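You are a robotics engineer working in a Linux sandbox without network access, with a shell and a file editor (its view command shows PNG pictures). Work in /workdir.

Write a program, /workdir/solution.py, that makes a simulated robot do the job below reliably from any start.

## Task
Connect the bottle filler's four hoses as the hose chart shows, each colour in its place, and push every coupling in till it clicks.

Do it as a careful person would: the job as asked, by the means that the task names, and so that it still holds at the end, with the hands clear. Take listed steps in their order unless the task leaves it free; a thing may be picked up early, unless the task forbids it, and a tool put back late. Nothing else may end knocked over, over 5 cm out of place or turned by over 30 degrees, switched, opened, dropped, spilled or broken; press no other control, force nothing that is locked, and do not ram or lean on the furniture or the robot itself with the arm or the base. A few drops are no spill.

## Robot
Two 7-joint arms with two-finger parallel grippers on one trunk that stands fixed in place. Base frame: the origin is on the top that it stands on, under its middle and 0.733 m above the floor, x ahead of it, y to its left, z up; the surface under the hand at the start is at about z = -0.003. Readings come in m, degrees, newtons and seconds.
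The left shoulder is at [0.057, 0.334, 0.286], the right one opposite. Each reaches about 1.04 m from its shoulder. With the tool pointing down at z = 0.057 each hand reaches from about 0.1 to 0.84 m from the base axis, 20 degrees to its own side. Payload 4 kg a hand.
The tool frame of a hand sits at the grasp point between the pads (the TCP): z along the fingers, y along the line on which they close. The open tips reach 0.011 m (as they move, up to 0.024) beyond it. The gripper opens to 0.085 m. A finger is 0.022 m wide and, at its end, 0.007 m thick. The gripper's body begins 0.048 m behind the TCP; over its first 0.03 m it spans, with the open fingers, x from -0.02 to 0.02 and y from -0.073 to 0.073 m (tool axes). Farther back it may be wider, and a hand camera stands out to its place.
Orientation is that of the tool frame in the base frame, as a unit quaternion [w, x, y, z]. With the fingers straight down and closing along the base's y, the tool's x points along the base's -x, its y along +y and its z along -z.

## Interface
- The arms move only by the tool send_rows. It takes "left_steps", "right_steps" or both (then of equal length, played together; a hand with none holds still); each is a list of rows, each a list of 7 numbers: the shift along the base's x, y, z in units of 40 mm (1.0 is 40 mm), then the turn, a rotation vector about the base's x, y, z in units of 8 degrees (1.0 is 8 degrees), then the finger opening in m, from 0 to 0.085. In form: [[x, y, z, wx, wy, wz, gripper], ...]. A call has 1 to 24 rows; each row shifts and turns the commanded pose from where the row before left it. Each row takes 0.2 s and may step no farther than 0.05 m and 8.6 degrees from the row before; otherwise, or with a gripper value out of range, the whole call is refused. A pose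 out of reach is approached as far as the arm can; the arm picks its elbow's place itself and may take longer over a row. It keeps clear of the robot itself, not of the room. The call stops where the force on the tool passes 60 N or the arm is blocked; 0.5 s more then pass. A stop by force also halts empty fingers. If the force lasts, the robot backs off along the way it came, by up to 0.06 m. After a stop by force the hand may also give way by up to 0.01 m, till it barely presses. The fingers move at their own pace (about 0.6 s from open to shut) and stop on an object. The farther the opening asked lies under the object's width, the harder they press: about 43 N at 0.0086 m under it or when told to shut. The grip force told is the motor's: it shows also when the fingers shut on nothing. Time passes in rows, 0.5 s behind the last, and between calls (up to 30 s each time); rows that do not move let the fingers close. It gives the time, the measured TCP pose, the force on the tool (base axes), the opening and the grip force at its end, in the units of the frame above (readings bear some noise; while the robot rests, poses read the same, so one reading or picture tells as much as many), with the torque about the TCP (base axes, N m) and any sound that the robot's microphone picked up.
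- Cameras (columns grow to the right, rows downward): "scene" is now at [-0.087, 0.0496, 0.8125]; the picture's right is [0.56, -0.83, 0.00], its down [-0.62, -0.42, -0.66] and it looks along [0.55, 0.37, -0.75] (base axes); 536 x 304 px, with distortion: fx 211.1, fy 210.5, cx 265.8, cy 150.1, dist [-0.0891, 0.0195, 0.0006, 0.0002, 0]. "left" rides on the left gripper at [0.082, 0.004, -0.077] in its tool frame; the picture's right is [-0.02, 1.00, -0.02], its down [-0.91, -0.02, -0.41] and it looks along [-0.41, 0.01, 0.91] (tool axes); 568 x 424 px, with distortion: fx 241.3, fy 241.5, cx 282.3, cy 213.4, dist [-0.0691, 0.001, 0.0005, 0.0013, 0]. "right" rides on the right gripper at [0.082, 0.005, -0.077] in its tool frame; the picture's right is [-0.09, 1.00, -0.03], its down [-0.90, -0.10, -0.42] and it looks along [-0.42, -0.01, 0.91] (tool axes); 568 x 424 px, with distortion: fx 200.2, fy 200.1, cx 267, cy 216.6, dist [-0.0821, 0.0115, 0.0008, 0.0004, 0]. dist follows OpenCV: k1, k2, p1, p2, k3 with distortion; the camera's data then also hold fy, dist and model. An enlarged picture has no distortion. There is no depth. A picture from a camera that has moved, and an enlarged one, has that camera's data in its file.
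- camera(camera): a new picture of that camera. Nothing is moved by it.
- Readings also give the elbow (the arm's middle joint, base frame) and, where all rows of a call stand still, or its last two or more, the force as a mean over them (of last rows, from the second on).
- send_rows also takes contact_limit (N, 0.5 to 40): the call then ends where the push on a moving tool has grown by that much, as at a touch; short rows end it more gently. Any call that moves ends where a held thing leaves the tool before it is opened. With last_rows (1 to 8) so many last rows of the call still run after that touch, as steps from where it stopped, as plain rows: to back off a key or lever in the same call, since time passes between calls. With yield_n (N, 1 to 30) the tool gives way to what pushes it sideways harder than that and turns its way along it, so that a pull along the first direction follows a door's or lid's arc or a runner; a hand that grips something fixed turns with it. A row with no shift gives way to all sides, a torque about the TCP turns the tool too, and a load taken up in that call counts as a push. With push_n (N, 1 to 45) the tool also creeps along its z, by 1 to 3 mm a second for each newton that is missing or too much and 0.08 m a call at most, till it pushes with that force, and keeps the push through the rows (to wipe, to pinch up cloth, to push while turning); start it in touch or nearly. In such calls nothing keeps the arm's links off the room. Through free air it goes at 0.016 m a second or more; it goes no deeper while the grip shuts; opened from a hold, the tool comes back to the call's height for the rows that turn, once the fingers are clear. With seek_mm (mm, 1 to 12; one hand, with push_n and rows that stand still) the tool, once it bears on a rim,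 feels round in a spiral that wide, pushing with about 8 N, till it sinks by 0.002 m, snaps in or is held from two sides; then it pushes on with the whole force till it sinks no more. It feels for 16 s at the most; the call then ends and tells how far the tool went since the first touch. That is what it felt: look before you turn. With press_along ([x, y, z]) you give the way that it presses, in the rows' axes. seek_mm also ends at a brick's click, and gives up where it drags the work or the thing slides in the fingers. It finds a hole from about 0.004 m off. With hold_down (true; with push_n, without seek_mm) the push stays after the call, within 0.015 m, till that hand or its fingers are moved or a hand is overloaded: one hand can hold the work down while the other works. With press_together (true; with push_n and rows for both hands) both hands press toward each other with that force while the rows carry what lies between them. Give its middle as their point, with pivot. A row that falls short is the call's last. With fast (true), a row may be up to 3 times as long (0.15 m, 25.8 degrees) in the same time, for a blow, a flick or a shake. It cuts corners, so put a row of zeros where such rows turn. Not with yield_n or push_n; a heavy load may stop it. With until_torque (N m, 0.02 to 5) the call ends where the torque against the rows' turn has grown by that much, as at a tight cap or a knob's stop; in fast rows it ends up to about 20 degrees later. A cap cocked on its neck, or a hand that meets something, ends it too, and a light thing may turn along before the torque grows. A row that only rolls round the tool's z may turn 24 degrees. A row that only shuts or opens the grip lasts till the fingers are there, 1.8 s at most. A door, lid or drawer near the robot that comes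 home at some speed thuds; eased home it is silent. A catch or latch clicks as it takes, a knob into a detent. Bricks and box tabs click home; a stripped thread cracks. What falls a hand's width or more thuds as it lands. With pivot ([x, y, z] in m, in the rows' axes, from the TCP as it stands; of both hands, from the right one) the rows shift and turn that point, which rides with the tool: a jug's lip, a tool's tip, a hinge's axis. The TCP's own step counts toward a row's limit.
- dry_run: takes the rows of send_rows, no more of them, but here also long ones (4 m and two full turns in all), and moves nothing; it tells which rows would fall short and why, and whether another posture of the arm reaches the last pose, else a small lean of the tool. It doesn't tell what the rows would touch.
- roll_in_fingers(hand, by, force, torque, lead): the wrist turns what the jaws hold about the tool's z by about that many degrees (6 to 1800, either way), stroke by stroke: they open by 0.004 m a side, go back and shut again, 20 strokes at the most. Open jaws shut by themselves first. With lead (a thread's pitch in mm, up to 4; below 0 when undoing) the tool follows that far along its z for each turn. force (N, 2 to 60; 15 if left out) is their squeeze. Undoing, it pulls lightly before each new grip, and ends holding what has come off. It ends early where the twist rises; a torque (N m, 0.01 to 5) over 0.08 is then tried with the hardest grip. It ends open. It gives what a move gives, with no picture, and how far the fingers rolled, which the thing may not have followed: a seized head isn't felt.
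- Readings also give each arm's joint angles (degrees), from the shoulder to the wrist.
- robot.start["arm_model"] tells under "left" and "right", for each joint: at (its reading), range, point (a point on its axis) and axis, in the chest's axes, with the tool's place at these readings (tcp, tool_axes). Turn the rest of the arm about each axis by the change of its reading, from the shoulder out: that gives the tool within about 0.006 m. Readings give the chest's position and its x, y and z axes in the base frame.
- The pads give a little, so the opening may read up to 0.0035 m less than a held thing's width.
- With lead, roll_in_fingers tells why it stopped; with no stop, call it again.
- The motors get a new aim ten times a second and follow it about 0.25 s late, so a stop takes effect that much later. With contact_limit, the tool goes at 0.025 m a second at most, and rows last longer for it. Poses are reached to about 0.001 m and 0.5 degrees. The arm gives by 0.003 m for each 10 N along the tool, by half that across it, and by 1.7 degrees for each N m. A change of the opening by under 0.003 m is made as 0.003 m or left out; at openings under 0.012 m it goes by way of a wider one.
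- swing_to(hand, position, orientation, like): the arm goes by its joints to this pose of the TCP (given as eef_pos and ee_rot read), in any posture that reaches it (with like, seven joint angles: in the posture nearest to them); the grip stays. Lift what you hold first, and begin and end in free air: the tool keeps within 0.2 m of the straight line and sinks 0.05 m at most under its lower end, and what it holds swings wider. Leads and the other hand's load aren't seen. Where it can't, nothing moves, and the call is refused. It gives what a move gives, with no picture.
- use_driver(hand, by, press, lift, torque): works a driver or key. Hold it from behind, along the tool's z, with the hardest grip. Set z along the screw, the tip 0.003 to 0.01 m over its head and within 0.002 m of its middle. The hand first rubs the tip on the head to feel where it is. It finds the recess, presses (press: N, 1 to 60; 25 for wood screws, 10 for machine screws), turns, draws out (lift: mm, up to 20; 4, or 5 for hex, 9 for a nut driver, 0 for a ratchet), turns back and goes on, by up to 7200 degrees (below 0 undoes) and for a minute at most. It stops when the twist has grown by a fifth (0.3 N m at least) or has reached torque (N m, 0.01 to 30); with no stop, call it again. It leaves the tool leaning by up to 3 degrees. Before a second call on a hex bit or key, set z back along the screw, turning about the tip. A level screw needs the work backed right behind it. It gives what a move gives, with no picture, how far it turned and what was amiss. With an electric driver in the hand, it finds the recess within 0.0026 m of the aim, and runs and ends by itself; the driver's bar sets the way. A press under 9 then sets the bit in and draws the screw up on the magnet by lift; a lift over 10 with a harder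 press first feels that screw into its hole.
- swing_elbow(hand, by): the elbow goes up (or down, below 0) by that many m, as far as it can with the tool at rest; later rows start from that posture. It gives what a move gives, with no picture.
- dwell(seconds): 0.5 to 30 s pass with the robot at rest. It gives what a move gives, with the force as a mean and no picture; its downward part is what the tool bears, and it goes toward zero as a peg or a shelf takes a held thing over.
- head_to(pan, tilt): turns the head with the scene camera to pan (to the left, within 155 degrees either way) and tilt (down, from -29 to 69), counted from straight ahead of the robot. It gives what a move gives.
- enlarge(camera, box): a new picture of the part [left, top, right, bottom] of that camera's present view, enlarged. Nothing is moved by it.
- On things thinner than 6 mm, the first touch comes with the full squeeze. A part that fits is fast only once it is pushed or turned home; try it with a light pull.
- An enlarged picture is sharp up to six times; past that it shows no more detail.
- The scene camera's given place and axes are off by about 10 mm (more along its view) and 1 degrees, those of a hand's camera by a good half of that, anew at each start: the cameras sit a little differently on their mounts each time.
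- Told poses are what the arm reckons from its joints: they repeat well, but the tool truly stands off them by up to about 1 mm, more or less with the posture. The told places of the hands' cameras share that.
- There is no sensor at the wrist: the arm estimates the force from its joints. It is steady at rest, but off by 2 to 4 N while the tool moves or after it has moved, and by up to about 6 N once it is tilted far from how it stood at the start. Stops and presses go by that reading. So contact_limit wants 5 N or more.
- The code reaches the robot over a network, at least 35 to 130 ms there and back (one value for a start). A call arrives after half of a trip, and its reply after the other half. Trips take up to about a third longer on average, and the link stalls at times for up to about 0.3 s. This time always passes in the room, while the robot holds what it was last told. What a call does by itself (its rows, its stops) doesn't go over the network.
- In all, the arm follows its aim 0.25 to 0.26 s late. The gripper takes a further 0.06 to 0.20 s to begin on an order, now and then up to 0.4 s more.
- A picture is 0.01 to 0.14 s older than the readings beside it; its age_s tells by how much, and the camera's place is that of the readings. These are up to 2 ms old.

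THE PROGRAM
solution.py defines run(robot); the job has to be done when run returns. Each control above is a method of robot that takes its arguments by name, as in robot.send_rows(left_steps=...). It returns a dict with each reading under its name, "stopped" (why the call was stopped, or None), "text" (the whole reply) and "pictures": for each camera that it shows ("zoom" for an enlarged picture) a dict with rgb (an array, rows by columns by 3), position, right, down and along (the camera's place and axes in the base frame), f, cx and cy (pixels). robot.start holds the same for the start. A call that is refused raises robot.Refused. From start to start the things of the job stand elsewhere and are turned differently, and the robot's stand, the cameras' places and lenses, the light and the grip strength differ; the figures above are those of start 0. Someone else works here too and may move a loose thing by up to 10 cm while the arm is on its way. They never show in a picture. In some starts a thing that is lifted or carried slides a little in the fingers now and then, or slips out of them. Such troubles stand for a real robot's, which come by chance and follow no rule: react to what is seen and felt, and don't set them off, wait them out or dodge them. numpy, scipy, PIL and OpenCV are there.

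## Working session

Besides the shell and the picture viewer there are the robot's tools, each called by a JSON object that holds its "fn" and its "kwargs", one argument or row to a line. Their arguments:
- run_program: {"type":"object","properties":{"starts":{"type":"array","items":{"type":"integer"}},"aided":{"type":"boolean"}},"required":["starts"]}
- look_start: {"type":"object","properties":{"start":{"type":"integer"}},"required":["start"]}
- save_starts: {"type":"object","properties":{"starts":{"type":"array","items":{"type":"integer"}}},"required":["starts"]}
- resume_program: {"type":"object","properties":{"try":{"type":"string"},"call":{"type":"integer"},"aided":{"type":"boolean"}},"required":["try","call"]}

Start 0 reads:
time: 0.0
left_eef_pos: [0.4001, 0.2274, 0.4013]
left_ee_rot: [0.001, -0.001, 1.0, 0.0]
left_force: [0.0, 0.0, 0.0]
left_moment: [0.0, 0.0, 0.0]
left_width: 0.0853
left_grasp_force: 0.0
left_joint angles: [-40.1, 19.8, -80.5, 81.8, 19.6, 94.4, 141.7]
left_elbow: [0.158, 0.4261, 0.6841]
right_eef_pos: [0.3658, -0.0878, 0.3995]
right_ee_rot: [0.0, -0.001, 1.0, 0.0]
right_force: [0.0, 0.0, 0.0]
right_moment: [0.0, 0.0, 0.0]
right_width: 0.0853
right_grasp_force: 0.1
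right_joint angles: [37.8, 10.4, -0.4, 77.9, 0.0, 91.7, 141.8]
right_elbow: [0.1229, -0.2879, 0.7]
chest position: [0.0001, 0.0, 0.2857]
chest axes: [[1.0, 0.0005, 0.0], [-0.0005, 1.0, 0.0], [0.0, 0.0, 1.0]]
head pan, tilt: [34.2, 48.6]
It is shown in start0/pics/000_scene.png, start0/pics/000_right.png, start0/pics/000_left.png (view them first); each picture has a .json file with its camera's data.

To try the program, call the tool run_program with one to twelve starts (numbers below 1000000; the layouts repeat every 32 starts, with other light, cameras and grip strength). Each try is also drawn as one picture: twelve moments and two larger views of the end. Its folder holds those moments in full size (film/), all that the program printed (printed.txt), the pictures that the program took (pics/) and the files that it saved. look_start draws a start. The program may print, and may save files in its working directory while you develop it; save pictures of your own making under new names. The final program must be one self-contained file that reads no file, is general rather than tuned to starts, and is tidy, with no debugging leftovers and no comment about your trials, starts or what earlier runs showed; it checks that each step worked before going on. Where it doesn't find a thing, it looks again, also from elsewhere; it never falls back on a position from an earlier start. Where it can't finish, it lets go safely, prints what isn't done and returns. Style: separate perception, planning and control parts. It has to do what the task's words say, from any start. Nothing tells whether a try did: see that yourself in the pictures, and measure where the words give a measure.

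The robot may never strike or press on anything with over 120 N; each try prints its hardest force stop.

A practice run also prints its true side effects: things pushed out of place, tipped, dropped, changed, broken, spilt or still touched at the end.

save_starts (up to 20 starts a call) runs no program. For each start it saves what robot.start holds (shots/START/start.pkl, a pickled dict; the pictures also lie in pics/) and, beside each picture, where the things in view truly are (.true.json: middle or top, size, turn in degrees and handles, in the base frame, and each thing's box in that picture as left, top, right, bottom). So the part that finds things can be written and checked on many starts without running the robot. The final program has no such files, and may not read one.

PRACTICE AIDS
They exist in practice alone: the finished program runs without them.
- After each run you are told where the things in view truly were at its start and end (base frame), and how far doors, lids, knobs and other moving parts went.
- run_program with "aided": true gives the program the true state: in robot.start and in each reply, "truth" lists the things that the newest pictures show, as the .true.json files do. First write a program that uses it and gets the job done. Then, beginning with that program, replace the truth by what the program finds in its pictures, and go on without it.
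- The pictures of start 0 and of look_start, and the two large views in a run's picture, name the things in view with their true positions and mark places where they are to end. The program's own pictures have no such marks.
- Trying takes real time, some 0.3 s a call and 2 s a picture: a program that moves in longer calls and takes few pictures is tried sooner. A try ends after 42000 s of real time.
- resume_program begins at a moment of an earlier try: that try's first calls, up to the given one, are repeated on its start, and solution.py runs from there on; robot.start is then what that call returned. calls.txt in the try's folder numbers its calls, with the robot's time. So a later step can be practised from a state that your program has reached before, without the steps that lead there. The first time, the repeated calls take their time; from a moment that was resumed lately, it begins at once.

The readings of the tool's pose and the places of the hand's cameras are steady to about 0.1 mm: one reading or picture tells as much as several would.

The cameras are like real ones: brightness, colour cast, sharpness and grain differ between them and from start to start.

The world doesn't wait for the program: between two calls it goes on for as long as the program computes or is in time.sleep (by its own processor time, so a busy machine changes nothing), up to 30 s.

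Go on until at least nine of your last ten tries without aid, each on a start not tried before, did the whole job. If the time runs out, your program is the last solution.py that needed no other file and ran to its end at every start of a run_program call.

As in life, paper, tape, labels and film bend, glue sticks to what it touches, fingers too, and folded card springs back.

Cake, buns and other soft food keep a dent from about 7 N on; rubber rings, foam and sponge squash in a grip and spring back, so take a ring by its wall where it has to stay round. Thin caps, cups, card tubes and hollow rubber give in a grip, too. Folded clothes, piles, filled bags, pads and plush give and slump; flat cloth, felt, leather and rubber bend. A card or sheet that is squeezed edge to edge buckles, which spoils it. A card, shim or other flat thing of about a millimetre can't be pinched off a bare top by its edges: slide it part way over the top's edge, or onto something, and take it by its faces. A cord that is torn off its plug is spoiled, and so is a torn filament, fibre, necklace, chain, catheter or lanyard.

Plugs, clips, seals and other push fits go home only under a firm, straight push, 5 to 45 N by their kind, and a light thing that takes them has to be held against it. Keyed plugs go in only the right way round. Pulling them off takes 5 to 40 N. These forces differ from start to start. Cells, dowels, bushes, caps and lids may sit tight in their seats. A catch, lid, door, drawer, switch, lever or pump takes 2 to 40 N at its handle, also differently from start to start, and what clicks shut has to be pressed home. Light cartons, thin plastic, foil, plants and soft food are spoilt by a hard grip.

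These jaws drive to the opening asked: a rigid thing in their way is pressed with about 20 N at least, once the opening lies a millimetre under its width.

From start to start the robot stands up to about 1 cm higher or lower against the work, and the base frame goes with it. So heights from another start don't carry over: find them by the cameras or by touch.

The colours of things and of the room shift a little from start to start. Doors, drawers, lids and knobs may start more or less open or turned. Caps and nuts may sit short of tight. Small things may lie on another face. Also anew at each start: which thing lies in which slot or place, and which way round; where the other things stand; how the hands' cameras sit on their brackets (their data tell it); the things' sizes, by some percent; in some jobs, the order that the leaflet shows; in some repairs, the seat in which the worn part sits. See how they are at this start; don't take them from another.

```bash
cd /workdir; ls -laR . | head -50; cat start0/pics/*.json; nproc; python3 -c "import cv2, scipy, numpy; print(cv2.__version__, scipy.__version__, numpy.__version__)"
```

```text
.:
total 16
drwxr-xr-x  4 agent agent 4096 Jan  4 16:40 .
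drwxr-xr-x 22 root  root  4096 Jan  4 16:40 ..
drwxr-xr-x  2 agent agent 4096 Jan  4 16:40 pics
drwxr-xr-x  3 agent agent 4096 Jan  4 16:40 start0

./pics:
total 8
drwxr-xr-x 2 agent agent 4096 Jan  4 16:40 .
drwxr-xr-x 4 agent agent 4096 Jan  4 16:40 ..

./start0:
total 12
drwxr-xr-x 3 agent agent 4096 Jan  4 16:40 .
drwxr-xr-x 4 agent agent 4096 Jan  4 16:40 ..
drwxr-xr-x 2 agent agent 4096 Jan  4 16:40 pics

./start0/pics:
total 1040
drwxr-xr-x 2 agent agent   4096 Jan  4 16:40 .
drwxr-xr-x 3 agent agent   4096 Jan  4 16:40 ..
-rw-r--r-- 1 agent agent    274 Jan  1  1970 000_left.json
-rw-r--r-- 1 agent agent 343076 Jan  1  1970 000_left.png
-rw-r--r-- 1 agent agent    278 Jan  1  1970 000_right.json
-rw-r--r-- 1 agent agent 414572 Jan  1  1970 000_right.png
-rw-r--r-- 1 agent agent    275 Jan  1  1970 000_scene.json
-rw-r--r-- 1 agent agent 280399 Jan  1  1970 000_scene.png
{"position": [0.3197, 0.2313, 0.4787], "right": [0.0144, 0.9997, 0.0222], "down": [0.9109, -0.0222, 0.412], "along": [0.4124, 0.0143, -0.9109], "f": 241.3, "cx": 282.3, "cy": 213.4, "fy": 241.5, "dist": [-0.0691, 0.001, 0.0005, 0.0013, 0], "model": "radial", "age_s": 0.037}{"position": [0.2845, -0.0818, 0.4762], "right": [0.0883, 0.9957, 0.0303], "down": [0.9021, -0.0929, 0.4214], "along": [0.4224, -0.0098, -0.9064], "f": 200.2, "cx": 267.0, "cy": 216.6, "fy": 200.1, "dist": [-0.0821, 0.0115, 0.0008, 0.0004, 0], "model": "radial", "age_s": 0.047}{"position": [-0.087, 0.0496, 0.8125], "right": [0.5625, -0.8268, 0.0], "down": [-0.6204, -0.422, -0.6611], "along": [0.5466, 0.3718, -0.7503], "f": 211.1, "cx": 265.8, "cy": 150.1, "fy": 210.5, "dist": [-0.0891, 0.0195, 0.0006, 0.0002, 0], "model": "radial", "age_s": 0.021}2
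4.12.0 1.16.1 2.3.5
```

View /workdir/start0/pics/000_scene.png

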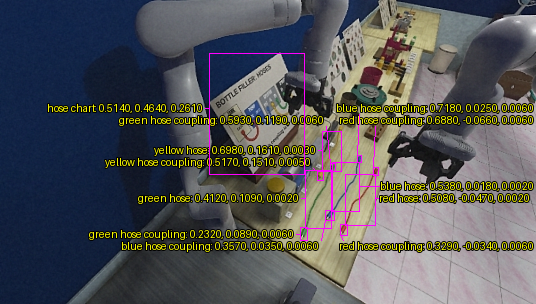

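View /workdir/start0/pics/000_right.png

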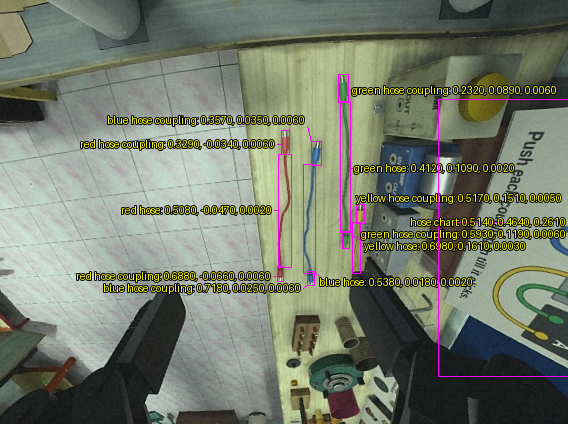

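View /workdir/start0/pics/000_left.png

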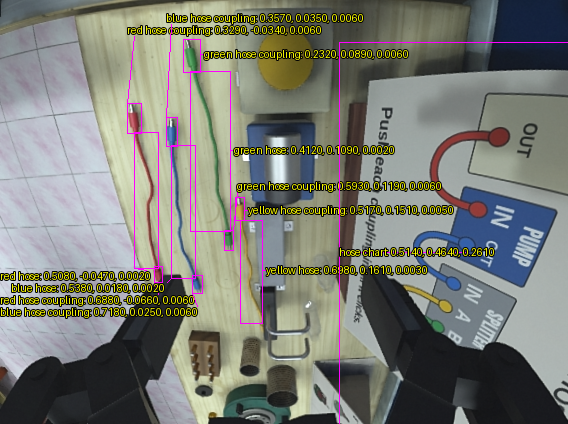

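{"fn": "save_starts", "kwargs": {
  "starts": [0,1,2,3,4,5,6,7,8,9,10,11,12,13,14,15]
}}

```text
shots/0: start.pkl, pics/000_scene.true.json, pics/000_right.true.json, pics/000_left.true.json
shots/1: start.pkl, pics/000_scene.true.json, pics/000_right.true.json, pics/000_left.true.json
shots/2: start.pkl, pics/000_scene.true.json, pics/000_right.true.json, pics/000_left.true.json
shots/3: start.pkl, pics/000_scene.true.json, pics/000_right.true.json, pics/000_left.true.json
shots/4: start.pkl, pics/000_scene.true.json, pics/000_right.true.json, pics/000_left.true.json
shots/5: start.pkl, pics/000_scene.true.json, pics/000_right.true.json, pics/000_left.true.json
shots/6: start.pkl, pics/000_scene.true.json, pics/000_right.true.json, pics/000_left.true.json
shots/7: start.pkl, pics/000_scene.true.json, pics/000_right.true.json, pics/000_left.true.json
shots/8: start.pkl, pics/000_scene.true.json, pics/000_right.true.json, pics/000_left.true.json
shots/9: start.pkl, pics/000_scene.true.json, pics/000_right.true.json, pics/000_left.true.json
shots/10: start.pkl, pics/000_scene.true.json, pics/000_right.true.json, pics/000_left.true.json
shots/11: start.pkl, pics/000_scene.true.json, pics/000_right.true.json, pics/000_left.true.json
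shots/12: start.pkl, pics/000_scene.true.json, pics/000_right.true.json, pics/000_left.true.json
shots/13: start.pkl, pics/000_scene.true.json, pics/000_right.true.json, pics/000_left.true.json
shots/14: start.pkl, pics/000_scene.true.json, pics/000_right.true.json, pics/000_left.true.json
shots/15: start.pkl, pics/000_scene.true.json, pics/000_right.true.json, pics/000_left.true.json
```

{"fn": "look_start", "kwargs": {
  "start": 1
}}

```text
time: 0.0
left_eef_pos: [0.3951, 0.2347, 0.3288]
left_ee_rot: [0.0, 0.0, 1.0, 0.001]
left_force: [0.0, 0.0, 0.0]
left_moment: [0.0, 0.0, 0.0]
left_width: 0.0851
left_grasp_force: 0.1
left_joint angles: [-42.7, 34.5, -96.8, 94.9, 34.2, 89.8, 124.3]
left_elbow: [0.223, 0.497, 0.6361]
right_eef_pos: [0.4381, -0.1401, 0.3335]
right_ee_rot: [0.001, 0.0, 1.0, 0.0]
right_force: [0.0, 0.0, 0.0]
right_moment: [0.0, 0.0, 0.0]
right_width: 0.0851
right_grasp_force: 0.1
right_joint angles: [-2.0, 20.0, -41.0, 82.4, 13.1, 82.4, 141.0]
right_elbow: [0.1989, -0.3419, 0.6828]
chest position: [-0.0001, -0.0001, 0.2859]
chest axes: [[1.0, 0.0, 0.0], [0.0, 1.0, 0.0], [0.0, 0.0, 1.0]]
head pan, tilt: [5.4, 54.4]
pictures: runs/002_start1/pics/000_scene.png, runs/002_start1/pics/000_right.png, runs/002_start1/pics/000_left.png
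```

```bash
cd /workdir; ls -R shots/0; cat shots/0/pics/000_left.true.json; echo; cat shots/0/pics/000_scene.true.json; python3 -c "
import pickle
d=pickle.load(open('shots/0/start.pkl','rb'))
for k,v in d.items():
    if k!='pictures': print(k,repr(v))
for k,v in d['pictures']['left'].items():
    if k!='rgb': print(k,v)
"; pip list 2>/dev/null
```

```text
shots/0:
pics
start.pkl

shots/0/pics:
000_left.json
000_left.png
000_left.true.json
000_right.json
000_right.png
000_right.true.json
000_scene.json
000_scene.png
000_scene.true.json
{"time_s": 0.0, "things": [{"name": "red hose", "centre": [0.508, -0.047, 0.002], "corners": [[0.663, -0.064, 0.006], [0.663, -0.064, 0.006], [0.354, -0.035, 0.006], [0.354, -0.035, 0.006]], "top_z": 0.006, "box": [134, 132, 158, 268]}, {"name": "red hose coupling", "centre": [0.329, -0.034, 0.006], "size": [0.017, 0.017, 0.05], "yaw": 90.0, "tilt": 90, "foot_top_z": [-0.003, 0.014], "box": [127, 103, 141, 133]}, {"name": "red hose coupling", "centre": [0.688, -0.066, 0.006], "size": [0.017, 0.017, 0.05], "yaw": -96.0, "tilt": 90, "foot_top_z": [-0.003, 0.014], "box": [154, 266, 162, 282]}, {"name": "blue hose", "centre": [0.538, 0.018, 0.002], "corners": [[0.693, 0.023, 0.006], [0.693, 0.023, 0.006], [0.382, 0.031, 0.006], [0.382, 0.031, 0.006]], "top_z": 0.006, "box": [171, 145, 195, 278]}, {"name": "blue hose coupling", "centre": [0.357, 0.035, 0.006], "size": [0.017, 0.017, 0.05], "yaw": 82.0, "tilt": 90, "foot_top_z": [-0.003, 0.014], "box": [166, 117, 177, 146]}, {"name": "blue hose coupling", "centre": [0.718, 0.025, 0.006], "size": [0.017, 0.017, 0.05], "yaw": -86.0, "tilt": 90, "foot_top_z": [-0.003, 0.014], "box": [192, 275, 202, 293]}, {"name": "yellow hose", "centre": [0.698, 0.161, 0.003], "corners": [[0.542, 0.151, 0.005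], [0.853, 0.182, 0.005], [0.853, 0.182, 0.005], [0.542, 0.151, 0.005]], "top_z": 0.006, "box": [240, 220, 262, 323]}, {"name": "yellow hose coupling", "centre": [0.517, 0.151, 0.005], "size": [0.017, 0.017, 0.05], "yaw": -89.0, "tilt": 90, "foot_top_z": [-0.006, 0.016], "box": [235, 197, 244, 220]}, {"name": "green hose", "centre": [0.412, 0.109, 0.002], "corners": [[0.257, 0.092, 0.006], [0.568, 0.119, 0.006], [0.568, 0.119, 0.006], [0.257, 0.092, 0.006]], "top_z": 0.006, "box": [190, 71, 230, 231]}, {"name": "green hose coupling", "centre": [0.232, 0.089, 0.006], "size": [0.017, 0.017, 0.05], "yaw": -84.0, "tilt": 90, "foot_top_z": [-0.003, 0.014], "box": [183, 39, 200, 72]}, {"name": "green hose coupling", "centre": [0.593, 0.119, 0.006], "size": [0.017, 0.017, 0.05], "yaw": 92.0, "tilt": 90, "foot_top_z": [-0.003, 0.014], "box": [224, 230, 233, 250]}, {"name": "hose chart", "centre": [0.514, 0.464, 0.261], "size": [0.453, 0.208, 0.286], "yaw": 0.0, "tilt": 0, "foot_top_z": [0.117, 0.404], "box": [339, 42, 597, 466]}]}
{"time_s": 0.0, "things": [{"name": "red hose", "centre": [0.508, -0.047, 0.002], "corners": [[0.663, -0.064, 0.006], [0.663, -0.064, 0.006], [0.354, -0.035, 0.006], [0.354, -0.035, 0.006]], "top_z": 0.006, "box": [345, 174, 375, 225]}, {"name": "red hose coupling", "centre": [0.329, -0.034, 0.006], "size": [0.017, 0.017, 0.05], "yaw": 90.0, "tilt": 90, "foot_top_z": [-0.003, 0.014], "box": [340, 224, 347, 235]}, {"name": "red hose coupling", "centre": [0.688, -0.066, 0.006], "size": [0.017, 0.017, 0.05], "yaw": -96.0, "tilt": 90, "foot_top_z": [-0.003, 0.014], "box": [373, 167, 378, 175]}, {"name": "blue hose", "centre": [0.538, 0.018, 0.002], "corners": [[0.693, 0.023, 0.006], [0.693, 0.023, 0.006], [0.382, 0.031, 0.006], [0.382, 0.031, 0.006]], "top_z":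 0.006, "box": [332, 162, 359, 211]}, {"name": "blue hose coupling", "centre": [0.357, 0.035, 0.006], "size": [0.017, 0.017, 0.05], "yaw": 82.0, "tilt": 90, "foot_top_z": [-0.003, 0.014], "box": [325, 210, 334, 220]}, {"name": "blue hose coupling", "centre": [0.718, 0.025, 0.006], "size": [0.017, 0.017, 0.05], "yaw": -86.0, "tilt": 90, "foot_top_z": [-0.003, 0.014], "box": [357, 155, 361, 162]}, {"name": "yellow hose", "centre": [0.698, 0.161, 0.003], "corners": [[0.542, 0.151, 0.005], [0.853, 0.182, 0.005], [0.853, 0.182, 0.005], [0.542, 0.151, 0.005]], "top_z": 0.006, "box": [322, 131, 341, 171]}, {"name": "yellow hose coupling", "centre": [0.517, 0.151, 0.005], "size": [0.017, 0.017, 0.05], "yaw": -89.0, "tilt": 90, "foot_top_z": [-0.006, 0.016], "box": [317, 171, 323, 180]}, {"name": "green hose", "centre": [0.412, 0.109, 0.002], "corners": [[0.257, 0.092, 0.006], [0.568, 0.119, 0.006], [0.568, 0.119, 0.006], [0.257, 0.092, 0.006]], "top_z": 0.006, "box": [305, 170, 331, 228]}, {"name": "green hose coupling", "centre": [0.232, 0.089, 0.006], "size": [0.017, 0.017, 0.05], "yaw": -84.0, "tilt": 90, "foot_top_z": [-0.003, 0.014], "box": [300, 227, 307, 240]}, {"name": "green hose coupling", "centre": [0.593, 0.119, 0.006], "size": [0.017, 0.017, 0.05], "yaw": 92.0, "tilt": 90, "foot_top_z": [-0.003, 0.014], "box": [330, 163, 335, 171]}, {"name": "hose chart", "centre": [0.514, 0.464, 0.261], "size": [0.453, 0.208, 0.286], "yaw": 0.0, "tilt": 0, "foot_top_z": [0.117, 0.404], "box": [209, 53, 304, 174]}]}stopped None
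text 'time: 0.0\nleft_eef_pos: [0.4001, 0.2274, 0.4013]\nleft_ee_rot: [0.001, -0.001, 1.0, 0.0]\nleft_force: [0.0, 0.0, 0.0]\nleft_moment: [0.0, 0.0, 0.0]\nleft_width: 0.0853\nleft_grasp_force: 0.0\nleft_joint angles: [-40.1, 19.8, -80.5, 81.8, 19.6, 94.4, 141.7]\nleft_elbow: [0.158, 0.4261, 0.6841]\nright_eef_pos: [0.3658, -0.0878, 0.3995]\nright_ee_rot: [0.0, -0.001, 1.0, 0.0]\nright_force: [0.0, 0.0, 0.0]\nright_moment: [0.0, 0.0, 0.0]\nright_width: 0.0853\nright_grasp_force: 0.1\nright_joint angles: [37.8, 10.4, -0.4, 77.9, 0.0, 91.7, 141.8]\nright_elbow: [0.1229, -0.2879, 0.7]\nchest position: [0.0001, 0.0, 0.2857]\nchest axes: [[1.0, 0.0005, 0.0], [-0.0005, 1.0, 0.0], [0.0, 0.0, 1.0]]\nhead pan, tilt: [34.2, 48.6]'
time 0.0
left_eef_pos [0.4001, 0.2274, 0.4013]
left_ee_rot [0.001, -0.001, 1.0, 0.0]
left_force [0.0, 0.0, 0.0]
left_moment [0.0, 0.0, 0.0]
left_width 0.0853
left_grasp_force 0.0
left_joint angles [-40.1, 19.8, -80.5, 81.8, 19.6, 94.4, 141.7]
left_elbow [0.158, 0.4261, 0.6841]
right_eef_pos [0.3658, -0.0878, 0.3995]
right_ee_rot [0.0, -0.001, 1.0, 0.0]
right_force [0.0, 0.0, 0.0]
right_moment [0.0, 0.0, 0.0]
right_width 0.0853
right_grasp_force 0.1
right_joint angles [37.8, 10.4, -0.4, 77.9, 0.0, 91.7, 141.8]
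right_elbow [0.1229, -0.2879, 0.7]
chest position [0.0001, 0.0, 0.2857]
chest axes [[1.0, 0.0005, 0.0], [-0.0005, 1.0, 0.0], [0.0, 0.0, 1.0]]
head pan, tilt [34.2, 48.6]
arm_model {'left': {'at': [-40.08, 19.82, -80.51, 81.81, 19.61, 94.43, 141.67], 'range': [[-175.0, 175.0], [-126.0, 126.0], [-175.0, 175.0], [2.0, 145.0], [-175.0, 175.0], [-117.0, 117.0], [-175.0, 175.0]], 'point': [[0.06, 0.33, -0.1283], [0.0565, 0.3341, 0.0], [0.107, 0.3849, 0.198], [0.1577, 0.4262, 0.398], [0.3171, 0.293, 0.4166], [0.3999, 0.2275, 0.4249], [0.4001, 0.2273, 0.2574]], 'axis': [[0.0, 0.0, -1.0], [-0.6439, 0.7651, 0.0], [0.2594, 0.2183, 0.9408], [0.6037, 0.7237, -0.3344], [0.7831, -0.6169, 0.0787], [0.6188, 0.7856, 0.0003], [0.0014, -0.0007, -1.0]], 'slides': [False, False, False, False, False, False, False], 'tcp': [0.4003, 0.2272, 0.1154], 'tool_axes': [[-1.0, -0.0017, -0.0014], [-0.0017, 1.0, -0.0007], [0.0014, -0.0007, -1.0]]}, 'right': {'at': [37.83, 10.39, -0.41, 77.92, 0.05, 91.68, 141.79], 'range': [[-175.0, 175.0], [-126.0, 126.0], [-175.0, 175.0], [2.0, 145.0], [-175.0, 175.0], [-117.0, 117.0], [-175.0, 175.0]], 'point': [[0.06, -0.33, -0.1283], [0.0633, -0.3342, 0.0], [0.0972, -0.316, 0.207], [0.1232, -0.2877, 0.4139], [0.2829, -0.1538, 0.4201], [0.366, -0.0881, 0.4232], [0.3658, -0.0879, 0.2557]], 'axis': [[0.0, 0.0, 1.0], [-0.6133, 0.7898, 0.0], [-0.1424, -0.1106, -0.9836], [-0.6189, 0.7855, 0.0013], [-0.7852, -0.6186, -0.0295], [-0.6188, 0.7855, 0.0004], [0.0001, -0.0005, 1.0]], 'slides': [False, False, False, False, False, False, False], 'tcp': [0.3658, -0.0879, 0.1137], 'tool_axes': [[-1.0, -0.0004, 0.0001], [-0.0004, 1.0, 0.0005], [-0.0001, 0.0005, -1.0]]}}
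position [0.3197 0.2313 0.4787]
right [0.0144 0.9997 0.0222]
down [ 0.9109 -0.0222  0.412 ]
along [ 0.4124  0.0143 -0.9109]
f 241.3
cx 282.3
cy 213.4
fy 241.5
dist [-0.0691  0.001   0.0005  0.0013  0.    ]
model radial
age_s 0.037
```

{"fn": "save_starts", "kwargs": {
  "starts": [16,17,18,19,20,21,22,23,24,25,26,27,28,29,30,31]
}}

```text
shots/16: start.pkl, pics/000_scene.true.json, pics/000_right.true.json, pics/000_left.true.json
shots/17: start.pkl, pics/000_scene.true.json, pics/000_right.true.json, pics/000_left.true.json
shots/18: start.pkl, pics/000_scene.true.json, pics/000_right.true.json, pics/000_left.true.json
shots/19: start.pkl, pics/000_scene.true.json, pics/000_right.true.json, pics/000_left.true.json
shots/20: start.pkl, pics/000_scene.true.json, pics/000_right.true.json, pics/000_left.true.json
shots/21: start.pkl, pics/000_scene.true.json, pics/000_right.true.json, pics/000_left.true.json
shots/22: start.pkl, pics/000_scene.true.json, pics/000_right.true.json, pics/000_left.true.json
shots/23: start.pkl, pics/000_scene.true.json, pics/000_right.true.json, pics/000_left.true.json
shots/24: start.pkl, pics/000_scene.true.json, pics/000_right.true.json, pics/000_left.true.json
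shots/25: start.pkl, pics/000_scene.true.json, pics/000_right.true.json, pics/000_left.true.json
shots/26: start.pkl, pics/000_scene.true.json, pics/000_right.true.json, pics/000_left.true.json
shots/27: start.pkl, pics/000_scene.true.json, pics/000_right.true.json, pics/000_left.true.json
shots/28: start.pkl, pics/000_scene.true.json, pics/000_right.true.json, pics/000_left.true.json
shots/29: start.pkl, pics/000_scene.true.json, pics/000_right.true.json, pics/000_left.true.json
shots/30: start.pkl, pics/000_scene.true.json, pics/000_right.true.json, pics/000_left.true.json
shots/31: start.pkl, pics/000_scene.true.json, pics/000_right.true.json, pics/000_left.true.json
```

View /workdir/runs/002_start1/pics/000_scene.png

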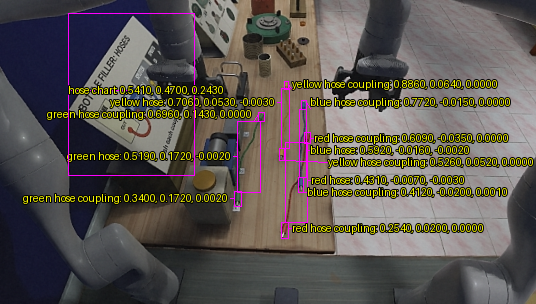

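```bash
cd /workdir; mkdir -p tmp; cat > sheet.py <<'E'
import cv2, numpy as np, sys
def sheet(files, out, cols=3, scale=1.0, labels=None):
    ims=[]
    for i,f in enumerate(files):
        im=cv2.imread(f) if isinstance(f,str) else f.copy()
        if scale!=1: im=cv2.resize(im,None,fx=scale,fy=scale,interpolation=cv2.INTER_AREA if scale<1 else cv2.INTER_CUBIC)
        cv2.putText(im,labels[i] if labels else (f[-28:] if isinstance(f,str) else str(i)),(3,14),0,0.45,(0,255,255),1)
        ims.append(im)
    h=max(i.shape[0] for i in ims); w=max(i.shape[1] for i in ims)
    rows=(len(ims)+cols-1)//cols
    S=np.zeros((rows*h,cols*w,3),np.uint8)
    for i,im in enumerate(ims):
        S[i//cols*h:i//cols*h+im.shape[0], i%cols*w:i%cols*w+im.shape[1]]=im
    cv2.imwrite(out,S)
if __name__=='__main__':
    sheet(sys.argv[4:],sys.argv[1],int(sys.argv[2]),float(sys.argv[3]))
E
python3 sheet.py tmp/a.png 3 1 shots/{0..8}/pics/000_left.png
python3 sheet.py tmp/b.png 3 1 shots/{0..8}/pics/000_right.png
python3 sheet.py tmp/c.png 3 1 shots/{0..11}/pics/000_scene.png
python3 - <<'E'
import json,pickle
for s in range(32):
    T={}
    for c in ['scene','left','right']:
        for t in json.load(open(f'shots/{s}/pics/000_{c}.true.json'))['things']:
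            T[(t['name'],tuple(t['centre']))]=t
    d=pickle.load(open(f'shots/{s}/start.pkl','rb'))
    o=f"{s} "
    for k in sorted(T):
        t=T[k]
        if 'coupling' in k[0]: o+=f"{k[0][0]}({k[1][0]*1000:.0f},{k[1][1]*1000:.0f},{k[1][2]*1000:.0f};{t['yaw']:.0f}) "
        elif 'chart' in k[0]: o+=f"CH{k[1]},{t['yaw']} "
        elif 'hose' not in k[0]: o+=str(k)
    print(o, [ (int(p['f']),)+p['rgb'].shape[:2] for p in d['pictures'].values()] if s<8 else '')
E
```

```text
0 b(357,35,6;82) b(718,25,6;-86) g(232,89,6;-84) g(593,119,6;92) CH(0.514, 0.464, 0.261),0.0 r(329,-34,6;90) r(688,-66,6;-96) y(517,151,5;-89)  [(211, 304, 536), (200, 424, 568), (241, 424, 568)]
1 b(412,-20,1;-51) b(772,-15,0;91) g(340,172,2;103) g(696,143,0;-104) CH(0.541, 0.47, 0.243),3.0 r(254,20,0;83) r(609,-35,0;-103) y(526,52,0;94) y(886,64,0;103)  [(288, 304, 536), (217, 424, 568), (210, 424, 568)]
2 b(211,-154,5;66) b(566,-181,5;-93) g(341,-46,5;-82) g(697,-57,5;88) CH(0.545, 0.263, 0.256),-5.0 r(329,-222,5;81) r(675,-307,5;-105) ('small empty bottle', (0.693, 0.052, 0.053))('small empty bottle', (0.822, 0.047, 0.053))y(415,-74,5;-110) y(740,-222,5;64)  [(252, 304, 536), (190, 424, 568), (178, 424, 568)]
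3 b(327,-160,5;96) b(686,-128,5;-73) g(380,39,5;-86) g(735,79,5;79) CH(0.514, 0.388, 0.248),5.0 r(343,-58,5;70) r(688,-144,7;-90) y(488,-25,5;-77) y(841,24,5;76)  [(216, 304, 536), (212, 424, 568), (171, 424, 568)]
4 b(285,-171,-1;-107) b(632,-141,-1;52) g(316,6,-1;94) g(665,-46,-1;-116) CH(0.552, 0.351, 0.242),1.0 r(349,-76,-1;67) r(674,-178,-2;-84) y(444,-31,-2;104) y(798,30,-2;-87)  [(242, 304, 536), (245, 424, 568), (221, 424, 568)]
5 b(432,-87,0;-91) b(788,-71,0;95) g(300,12,0;-89) g(646,74,0;126) CH(0.524, 0.378, 0.239),2.0 r(272,-71,0;81) r(620,-148,0;84) y(506,62,0;68) y(848,-38,0;-104)  [(212, 304, 536), (196, 424, 568), (188, 424, 568)]
6 b(264,-18,4;108) b(617,53,4;-77) g(354,-64,4;109) g(701,29,4;-69) CH(0.564, 0.401, 0.247),-5.0 r(272,-93,4;90) r(631,-70,4;-85) y(501,73,4;-111) y(838,-57,4;69)  [(228, 304, 536), (205, 424, 568), (237, 424, 568)]
7 b(342,-106,2;82) b(699,-94,2;-80) g(286,-7,3;87) g(642,-31,3;102) CH(0.592, 0.384, 0.253),-1.0 r(289,-113,4;-68) r(638,-151,2;83) y(517,75,3;-88) y(872,78,3;72)  [(240, 304, 536), (194, 424, 568), (228, 424, 568)]
8 b(465,-59,0;78) b(818,-101,0;-88) g(386,29,0;57) g(737,8,0;-81) CH(0.544, 0.379, 0.243),0.0 r(239,-1,0;-74) r(534,-173,0;45) y(337,-26,1;84) y(694,-69,0;-89)  
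9 b(301,-111,1;-93) b(657,-127,1;89) g(286,10,1;-85) g(642,37,1;93) CH(0.524, 0.355, 0.249),-7.0 r(213,-158,1;87) r(557,-91,2;-62) ('small empty bottle', (0.677, 0.164, 0.048))y(417,-18,1;-86) y(753,-92,1;46)  
10 b(382,-11,0;-50) b(685,-75,-1;34) g(461,2,-1;-79) g(816,-32,-1;80) CH(0.645, 0.371, 0.243),-6.0 r(275,-99,-1;-111) r(628,-156,-1;93) y(387,-83,-2;62) y(717,-217,-2;-105)  
11 b(262,-38,2;-67) b(593,105,2;114) g(344,-96,3;-56) g(684,-18,3;82) CH(0.517, 0.377, 0.25),4.0 r(376,-128,3;-77) r(727,-59,3;94) ('small empty bottle', (0.685, 0.219, 0.048))y(473,-2,3;-95) y(829,51,3;149)  
12 b(427,-46,-1;-112) b(771,-151,-1;79) g(344,36,-1;-101) g(698,-37,-1;78) CH(0.542, 0.364, 0.239),-2.0 r(225,-163,-1;99) r(584,-134,-1;-88) ('small empty bottle', (0.689, 0.19, 0.045))('small empty bottle', (0.797, 0.132, 0.045))y(519,44,-1;-108) y(866,-37,-1;73)  
13 b(209,-24,4;82) b(568,-29,4;-91) g(255,85,4;93) g(596,-13,4;67) CH(0.524, 0.398, 0.259),-1.0 r(355,-122,4;80) r(711,-145,4;-78) ('small empty bottle', (0.702, 0.269, 0.052))y(470,80,4;-108) y(812,-30,4;73)  
14 b(323,-87,4;98) b(680,-91,4;111) g(277,51,3;-87) g(631,17,4;71) CH(0.521, 0.424, 0.241),3.0 r(234,-56,4;123) r(589,-29,4;-120) ('small empty bottle', (0.717, 0.246, 0.053))y(440,8,4;-48) y(776,112,4;102)  
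15 b(342,-75,8;81) b(691,-137,8;-102) g(326,-23,8;-99) g(677,37,9;56) CH(0.528, 0.357, 0.254),-4.0 r(245,-142,8;89) r(600,-191,8;-112) ('small empty bottle', (0.74, 0.22, 0.056))y(319,95,8;-105) y(664,-8,10;58)  
16 b(452,-113,4;52) b(784,-246,4;-99) g(327,-74,4;-92) g(686,-54,4;98) CH(0.531, 0.308, 0.259),0.0 r(331,-267,4;-102) r(669,-192,4;111) y(335,-209,4;-91) y(678,-121,4;91)  
17 b(235,122,7;-85) b(592,114,7;-114) g(339,96,7;-80) g(689,167,6;98) CH(0.493, 0.474, 0.243),1.0 r(196,-35,7;-89) r(554,-17,7;89) ('small empty bottle', (0.665, 0.269, 0.052))y(464,184,7;-100) y(779,50,7;45)  
18 b(310,-130,0;-108) b(652,-242,0;64) g(383,-15,-1;-111) g(733,-82,-1;87) CH(0.551, 0.288, 0.246),0.0 r(216,-267,0;103) r(554,-158,0;-53) y(297,-71,0;82) y(649,-29,0;-65)  
19 b(298,-65,0;94) b(657,-91,0;-93) g(533,235,66;-33) g(565,-67,1;-134) CH(0.523, 0.389, 0.242),1.0 r(362,-113,0;87) r(722,-95,0;-79) y(259,-30,0;-83) y(614,13,1;100)  
20 b(268,-79,6;-106) b(590,-222,7;67) g(409,-47,6;-95) g(748,-128,7;61) CH(0.55, 0.293, 0.25),-4.0 r(288,-57,6;-102) r(629,-22,6;101) y(307,-146,6;106) y(644,-56,6;-86)  
21 b(362,-162,-1;79) b(715,-177,-1;-80) g(419,10,-2;75) g(772,-54,-1;-98) CH(0.58, 0.317, 0.243),-6.0 r(268,-123,-1;-72) r(616,-53,-1;97) ('small empty bottle', (0.695, 0.148, 0.045))y(327,4,-1;60) y(675,0,0;-17)  
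22 b(314,-142,-2;-114) b(661,-227,-2;81) g(407,-131,-2;-91) g(763,-145,-2;89) CH(0.619, 0.24, 0.245),-4.0 r(404,-260,-2;73) r(759,-257,-2;-86) y(346,-288,-1;-39) y(682,-170,-2;103)  
23 b(327,13,3;86) b(679,-39,3;84) g(426,83,3;-98) g(778,25,3;77) CH(0.572, 0.394, 0.256),0.0 r(271,-158,3;-80) r(624,-110,3;93) y(337,29,3;-80) y(684,109,3;103)  
24 b(359,-77,7;-83) b(714,-46,7;87) g(437,48,7;85) g(784,123,7;-79) CH(0.511, 0.392, 0.243),5.0 r(305,-146,7;73) r(645,-70,7;-63) y(453,-26,6;103) y(807,-13,6;-101)  
25 b(277,-1,1;-74) b(634,-12,1;79) g(370,-10,2;-101) g(724,-76,2;81) CH(0.533, 0.385, 0.244),2.0 r(360,-180,1;-117) r(703,-171,2;114) y(531,97,2;-77) y(868,-14,2;53)  
26 b(290,-1,6;-108) b(618,-151,6;61) g(336,15,8;-91) g(680,-20,7;-91) CH(0.575, 0.35, 0.244),-5.0 r(259,-51,7;78) r(596,-175,7;-119) ('small empty bottle', (0.763, 0.199, 0.053))y(438,52,6;-96) y(794,-5,6;72)  
27 b(428,-135,2;-96) b(762,-259,2;60) g(494,-2,2;-93) g(846,-69,2;84) CH(0.604, 0.297, 0.253),-4.0 r(296,-179,2;64) r(637,-282,2;-93) ('small empty bottle', (0.725, 0.111, 0.048))('small empty bottle', (0.819, 0.1, 0.048))y(426,-67,2;-106) y(764,-186,2;71)  
28 b(380,-62,2;-91) b(731,-48,2;74) g(305,-16,2;100) g(646,-8,3;-42) CH(0.518, 0.379, 0.251),2.0 r(342,-130,3;-87) r(697,-106,3;91) ('small empty bottle', (0.706, 0.204, 0.049))y(535,20,3;-76) y(878,103,3;91)  
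29 b(394,198,3;35) b(748,178,2;-82) g(351,215,3;118) g(696,313,2;-74) CH(0.494, 0.667, 0.246),6.0 r(279,263,2;56) r(618,170,3;-80) ('small empty bottle', (0.707, 0.541, 0.049))y(304,344,2;76) y(644,250,3;-98)  
30 b(380,-107,2;-87) b(736,-124,2;84) g(412,-46,2;123) g(738,69,2;-79) CH(0.557, 0.327, 0.25),3.0 r(379,-201,2;93) r(734,-159,2;-82) y(494,-1,2;-83) y(847,-17,2;79)  
31 b(404,-93,1;-108) b(738,-214,1;73) g(324,-49,1;-88) g(680,-88,1;79) CH(0.552, 0.351, 0.236),1.0 r(312,-144,0;83) r(671,-175,1;-87) y(546,-14,1;-97) y(904,21,1;140)  
```

View /workdir/tmp/a.png

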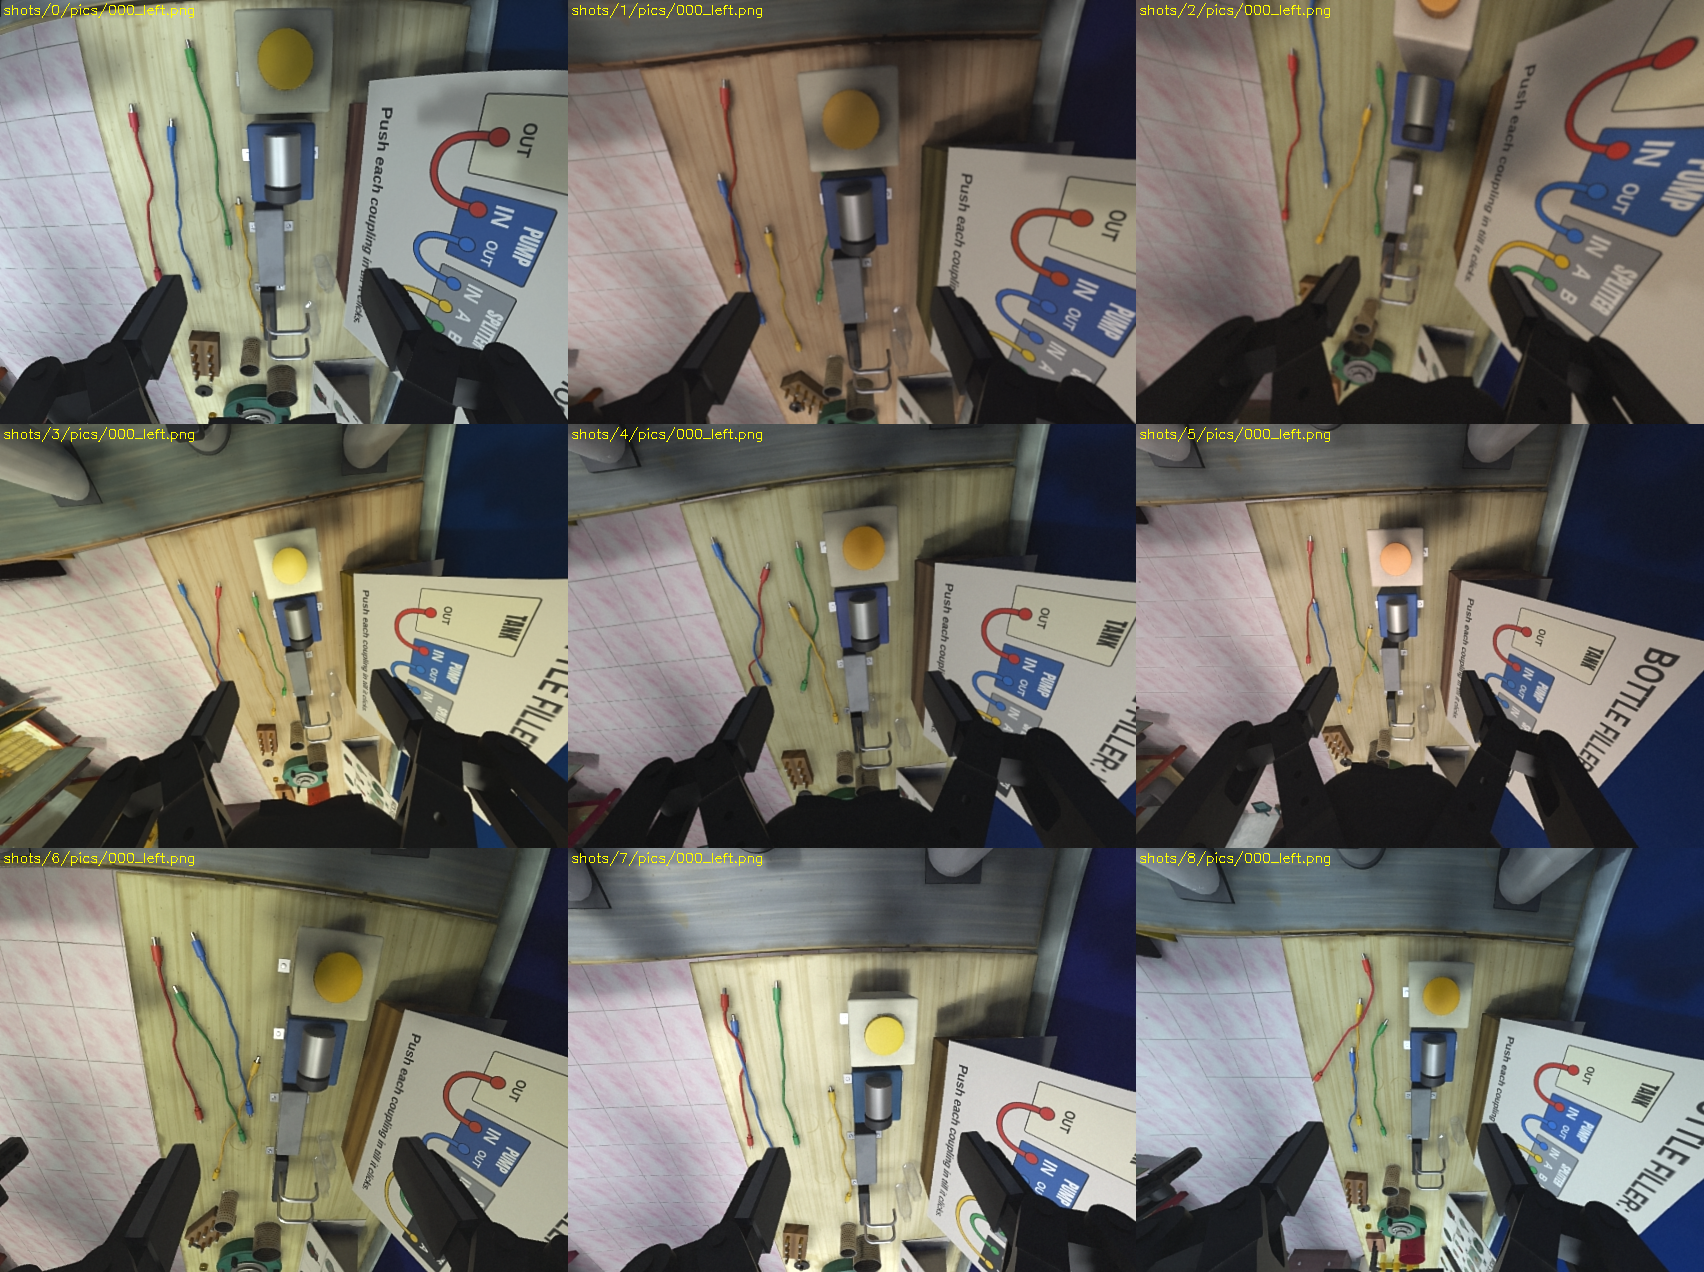

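View /workdir/tmp/b.png

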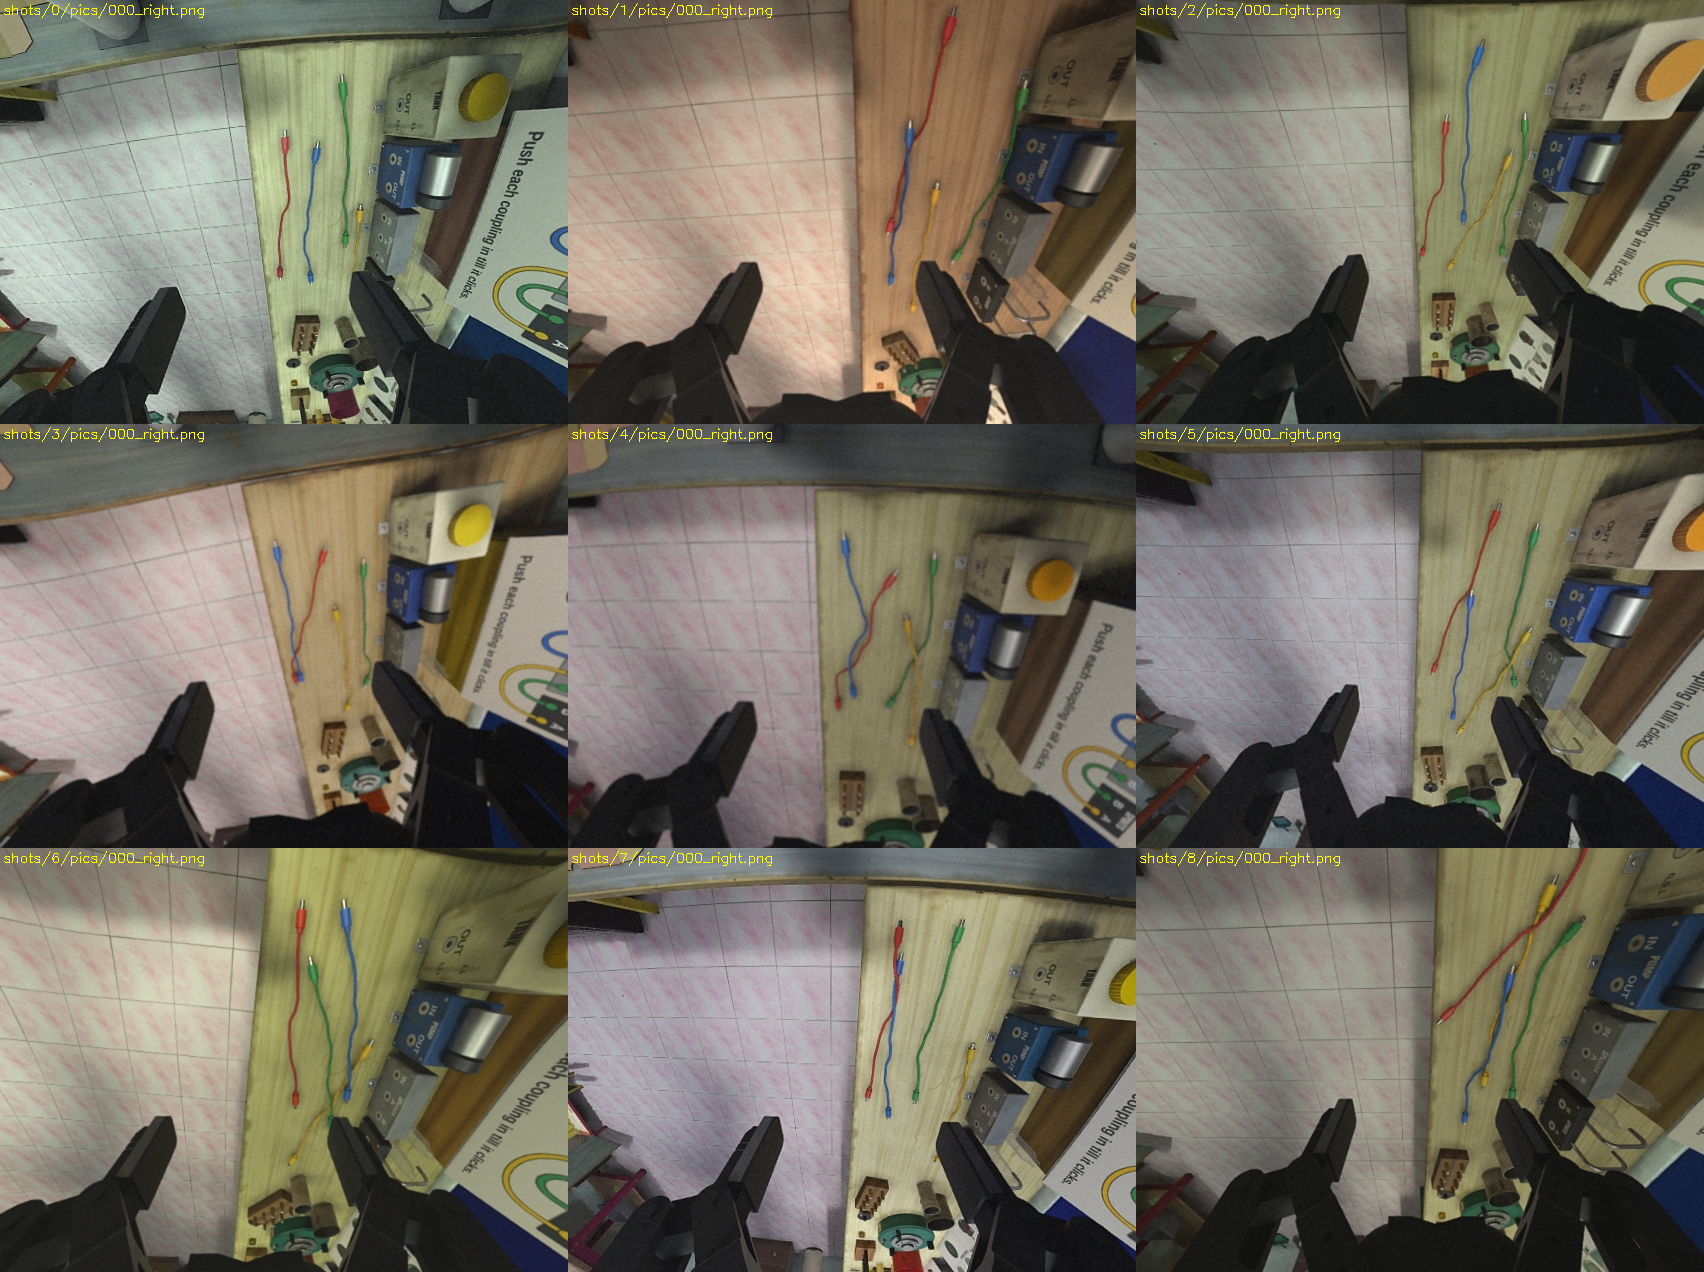

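```bash
cd /workdir; python3 sheet.py tmp/a.png 4 0.85 shots/{9..20}/pics/000_right.png
python3 sheet.py tmp/b.png 4 0.85 shots/{21..31}/pics/000_right.png
python3 sheet.py tmp/c.png 4 0.9 shots/{0..19}/pics/000_scene.png
```

```text
(no output)
```

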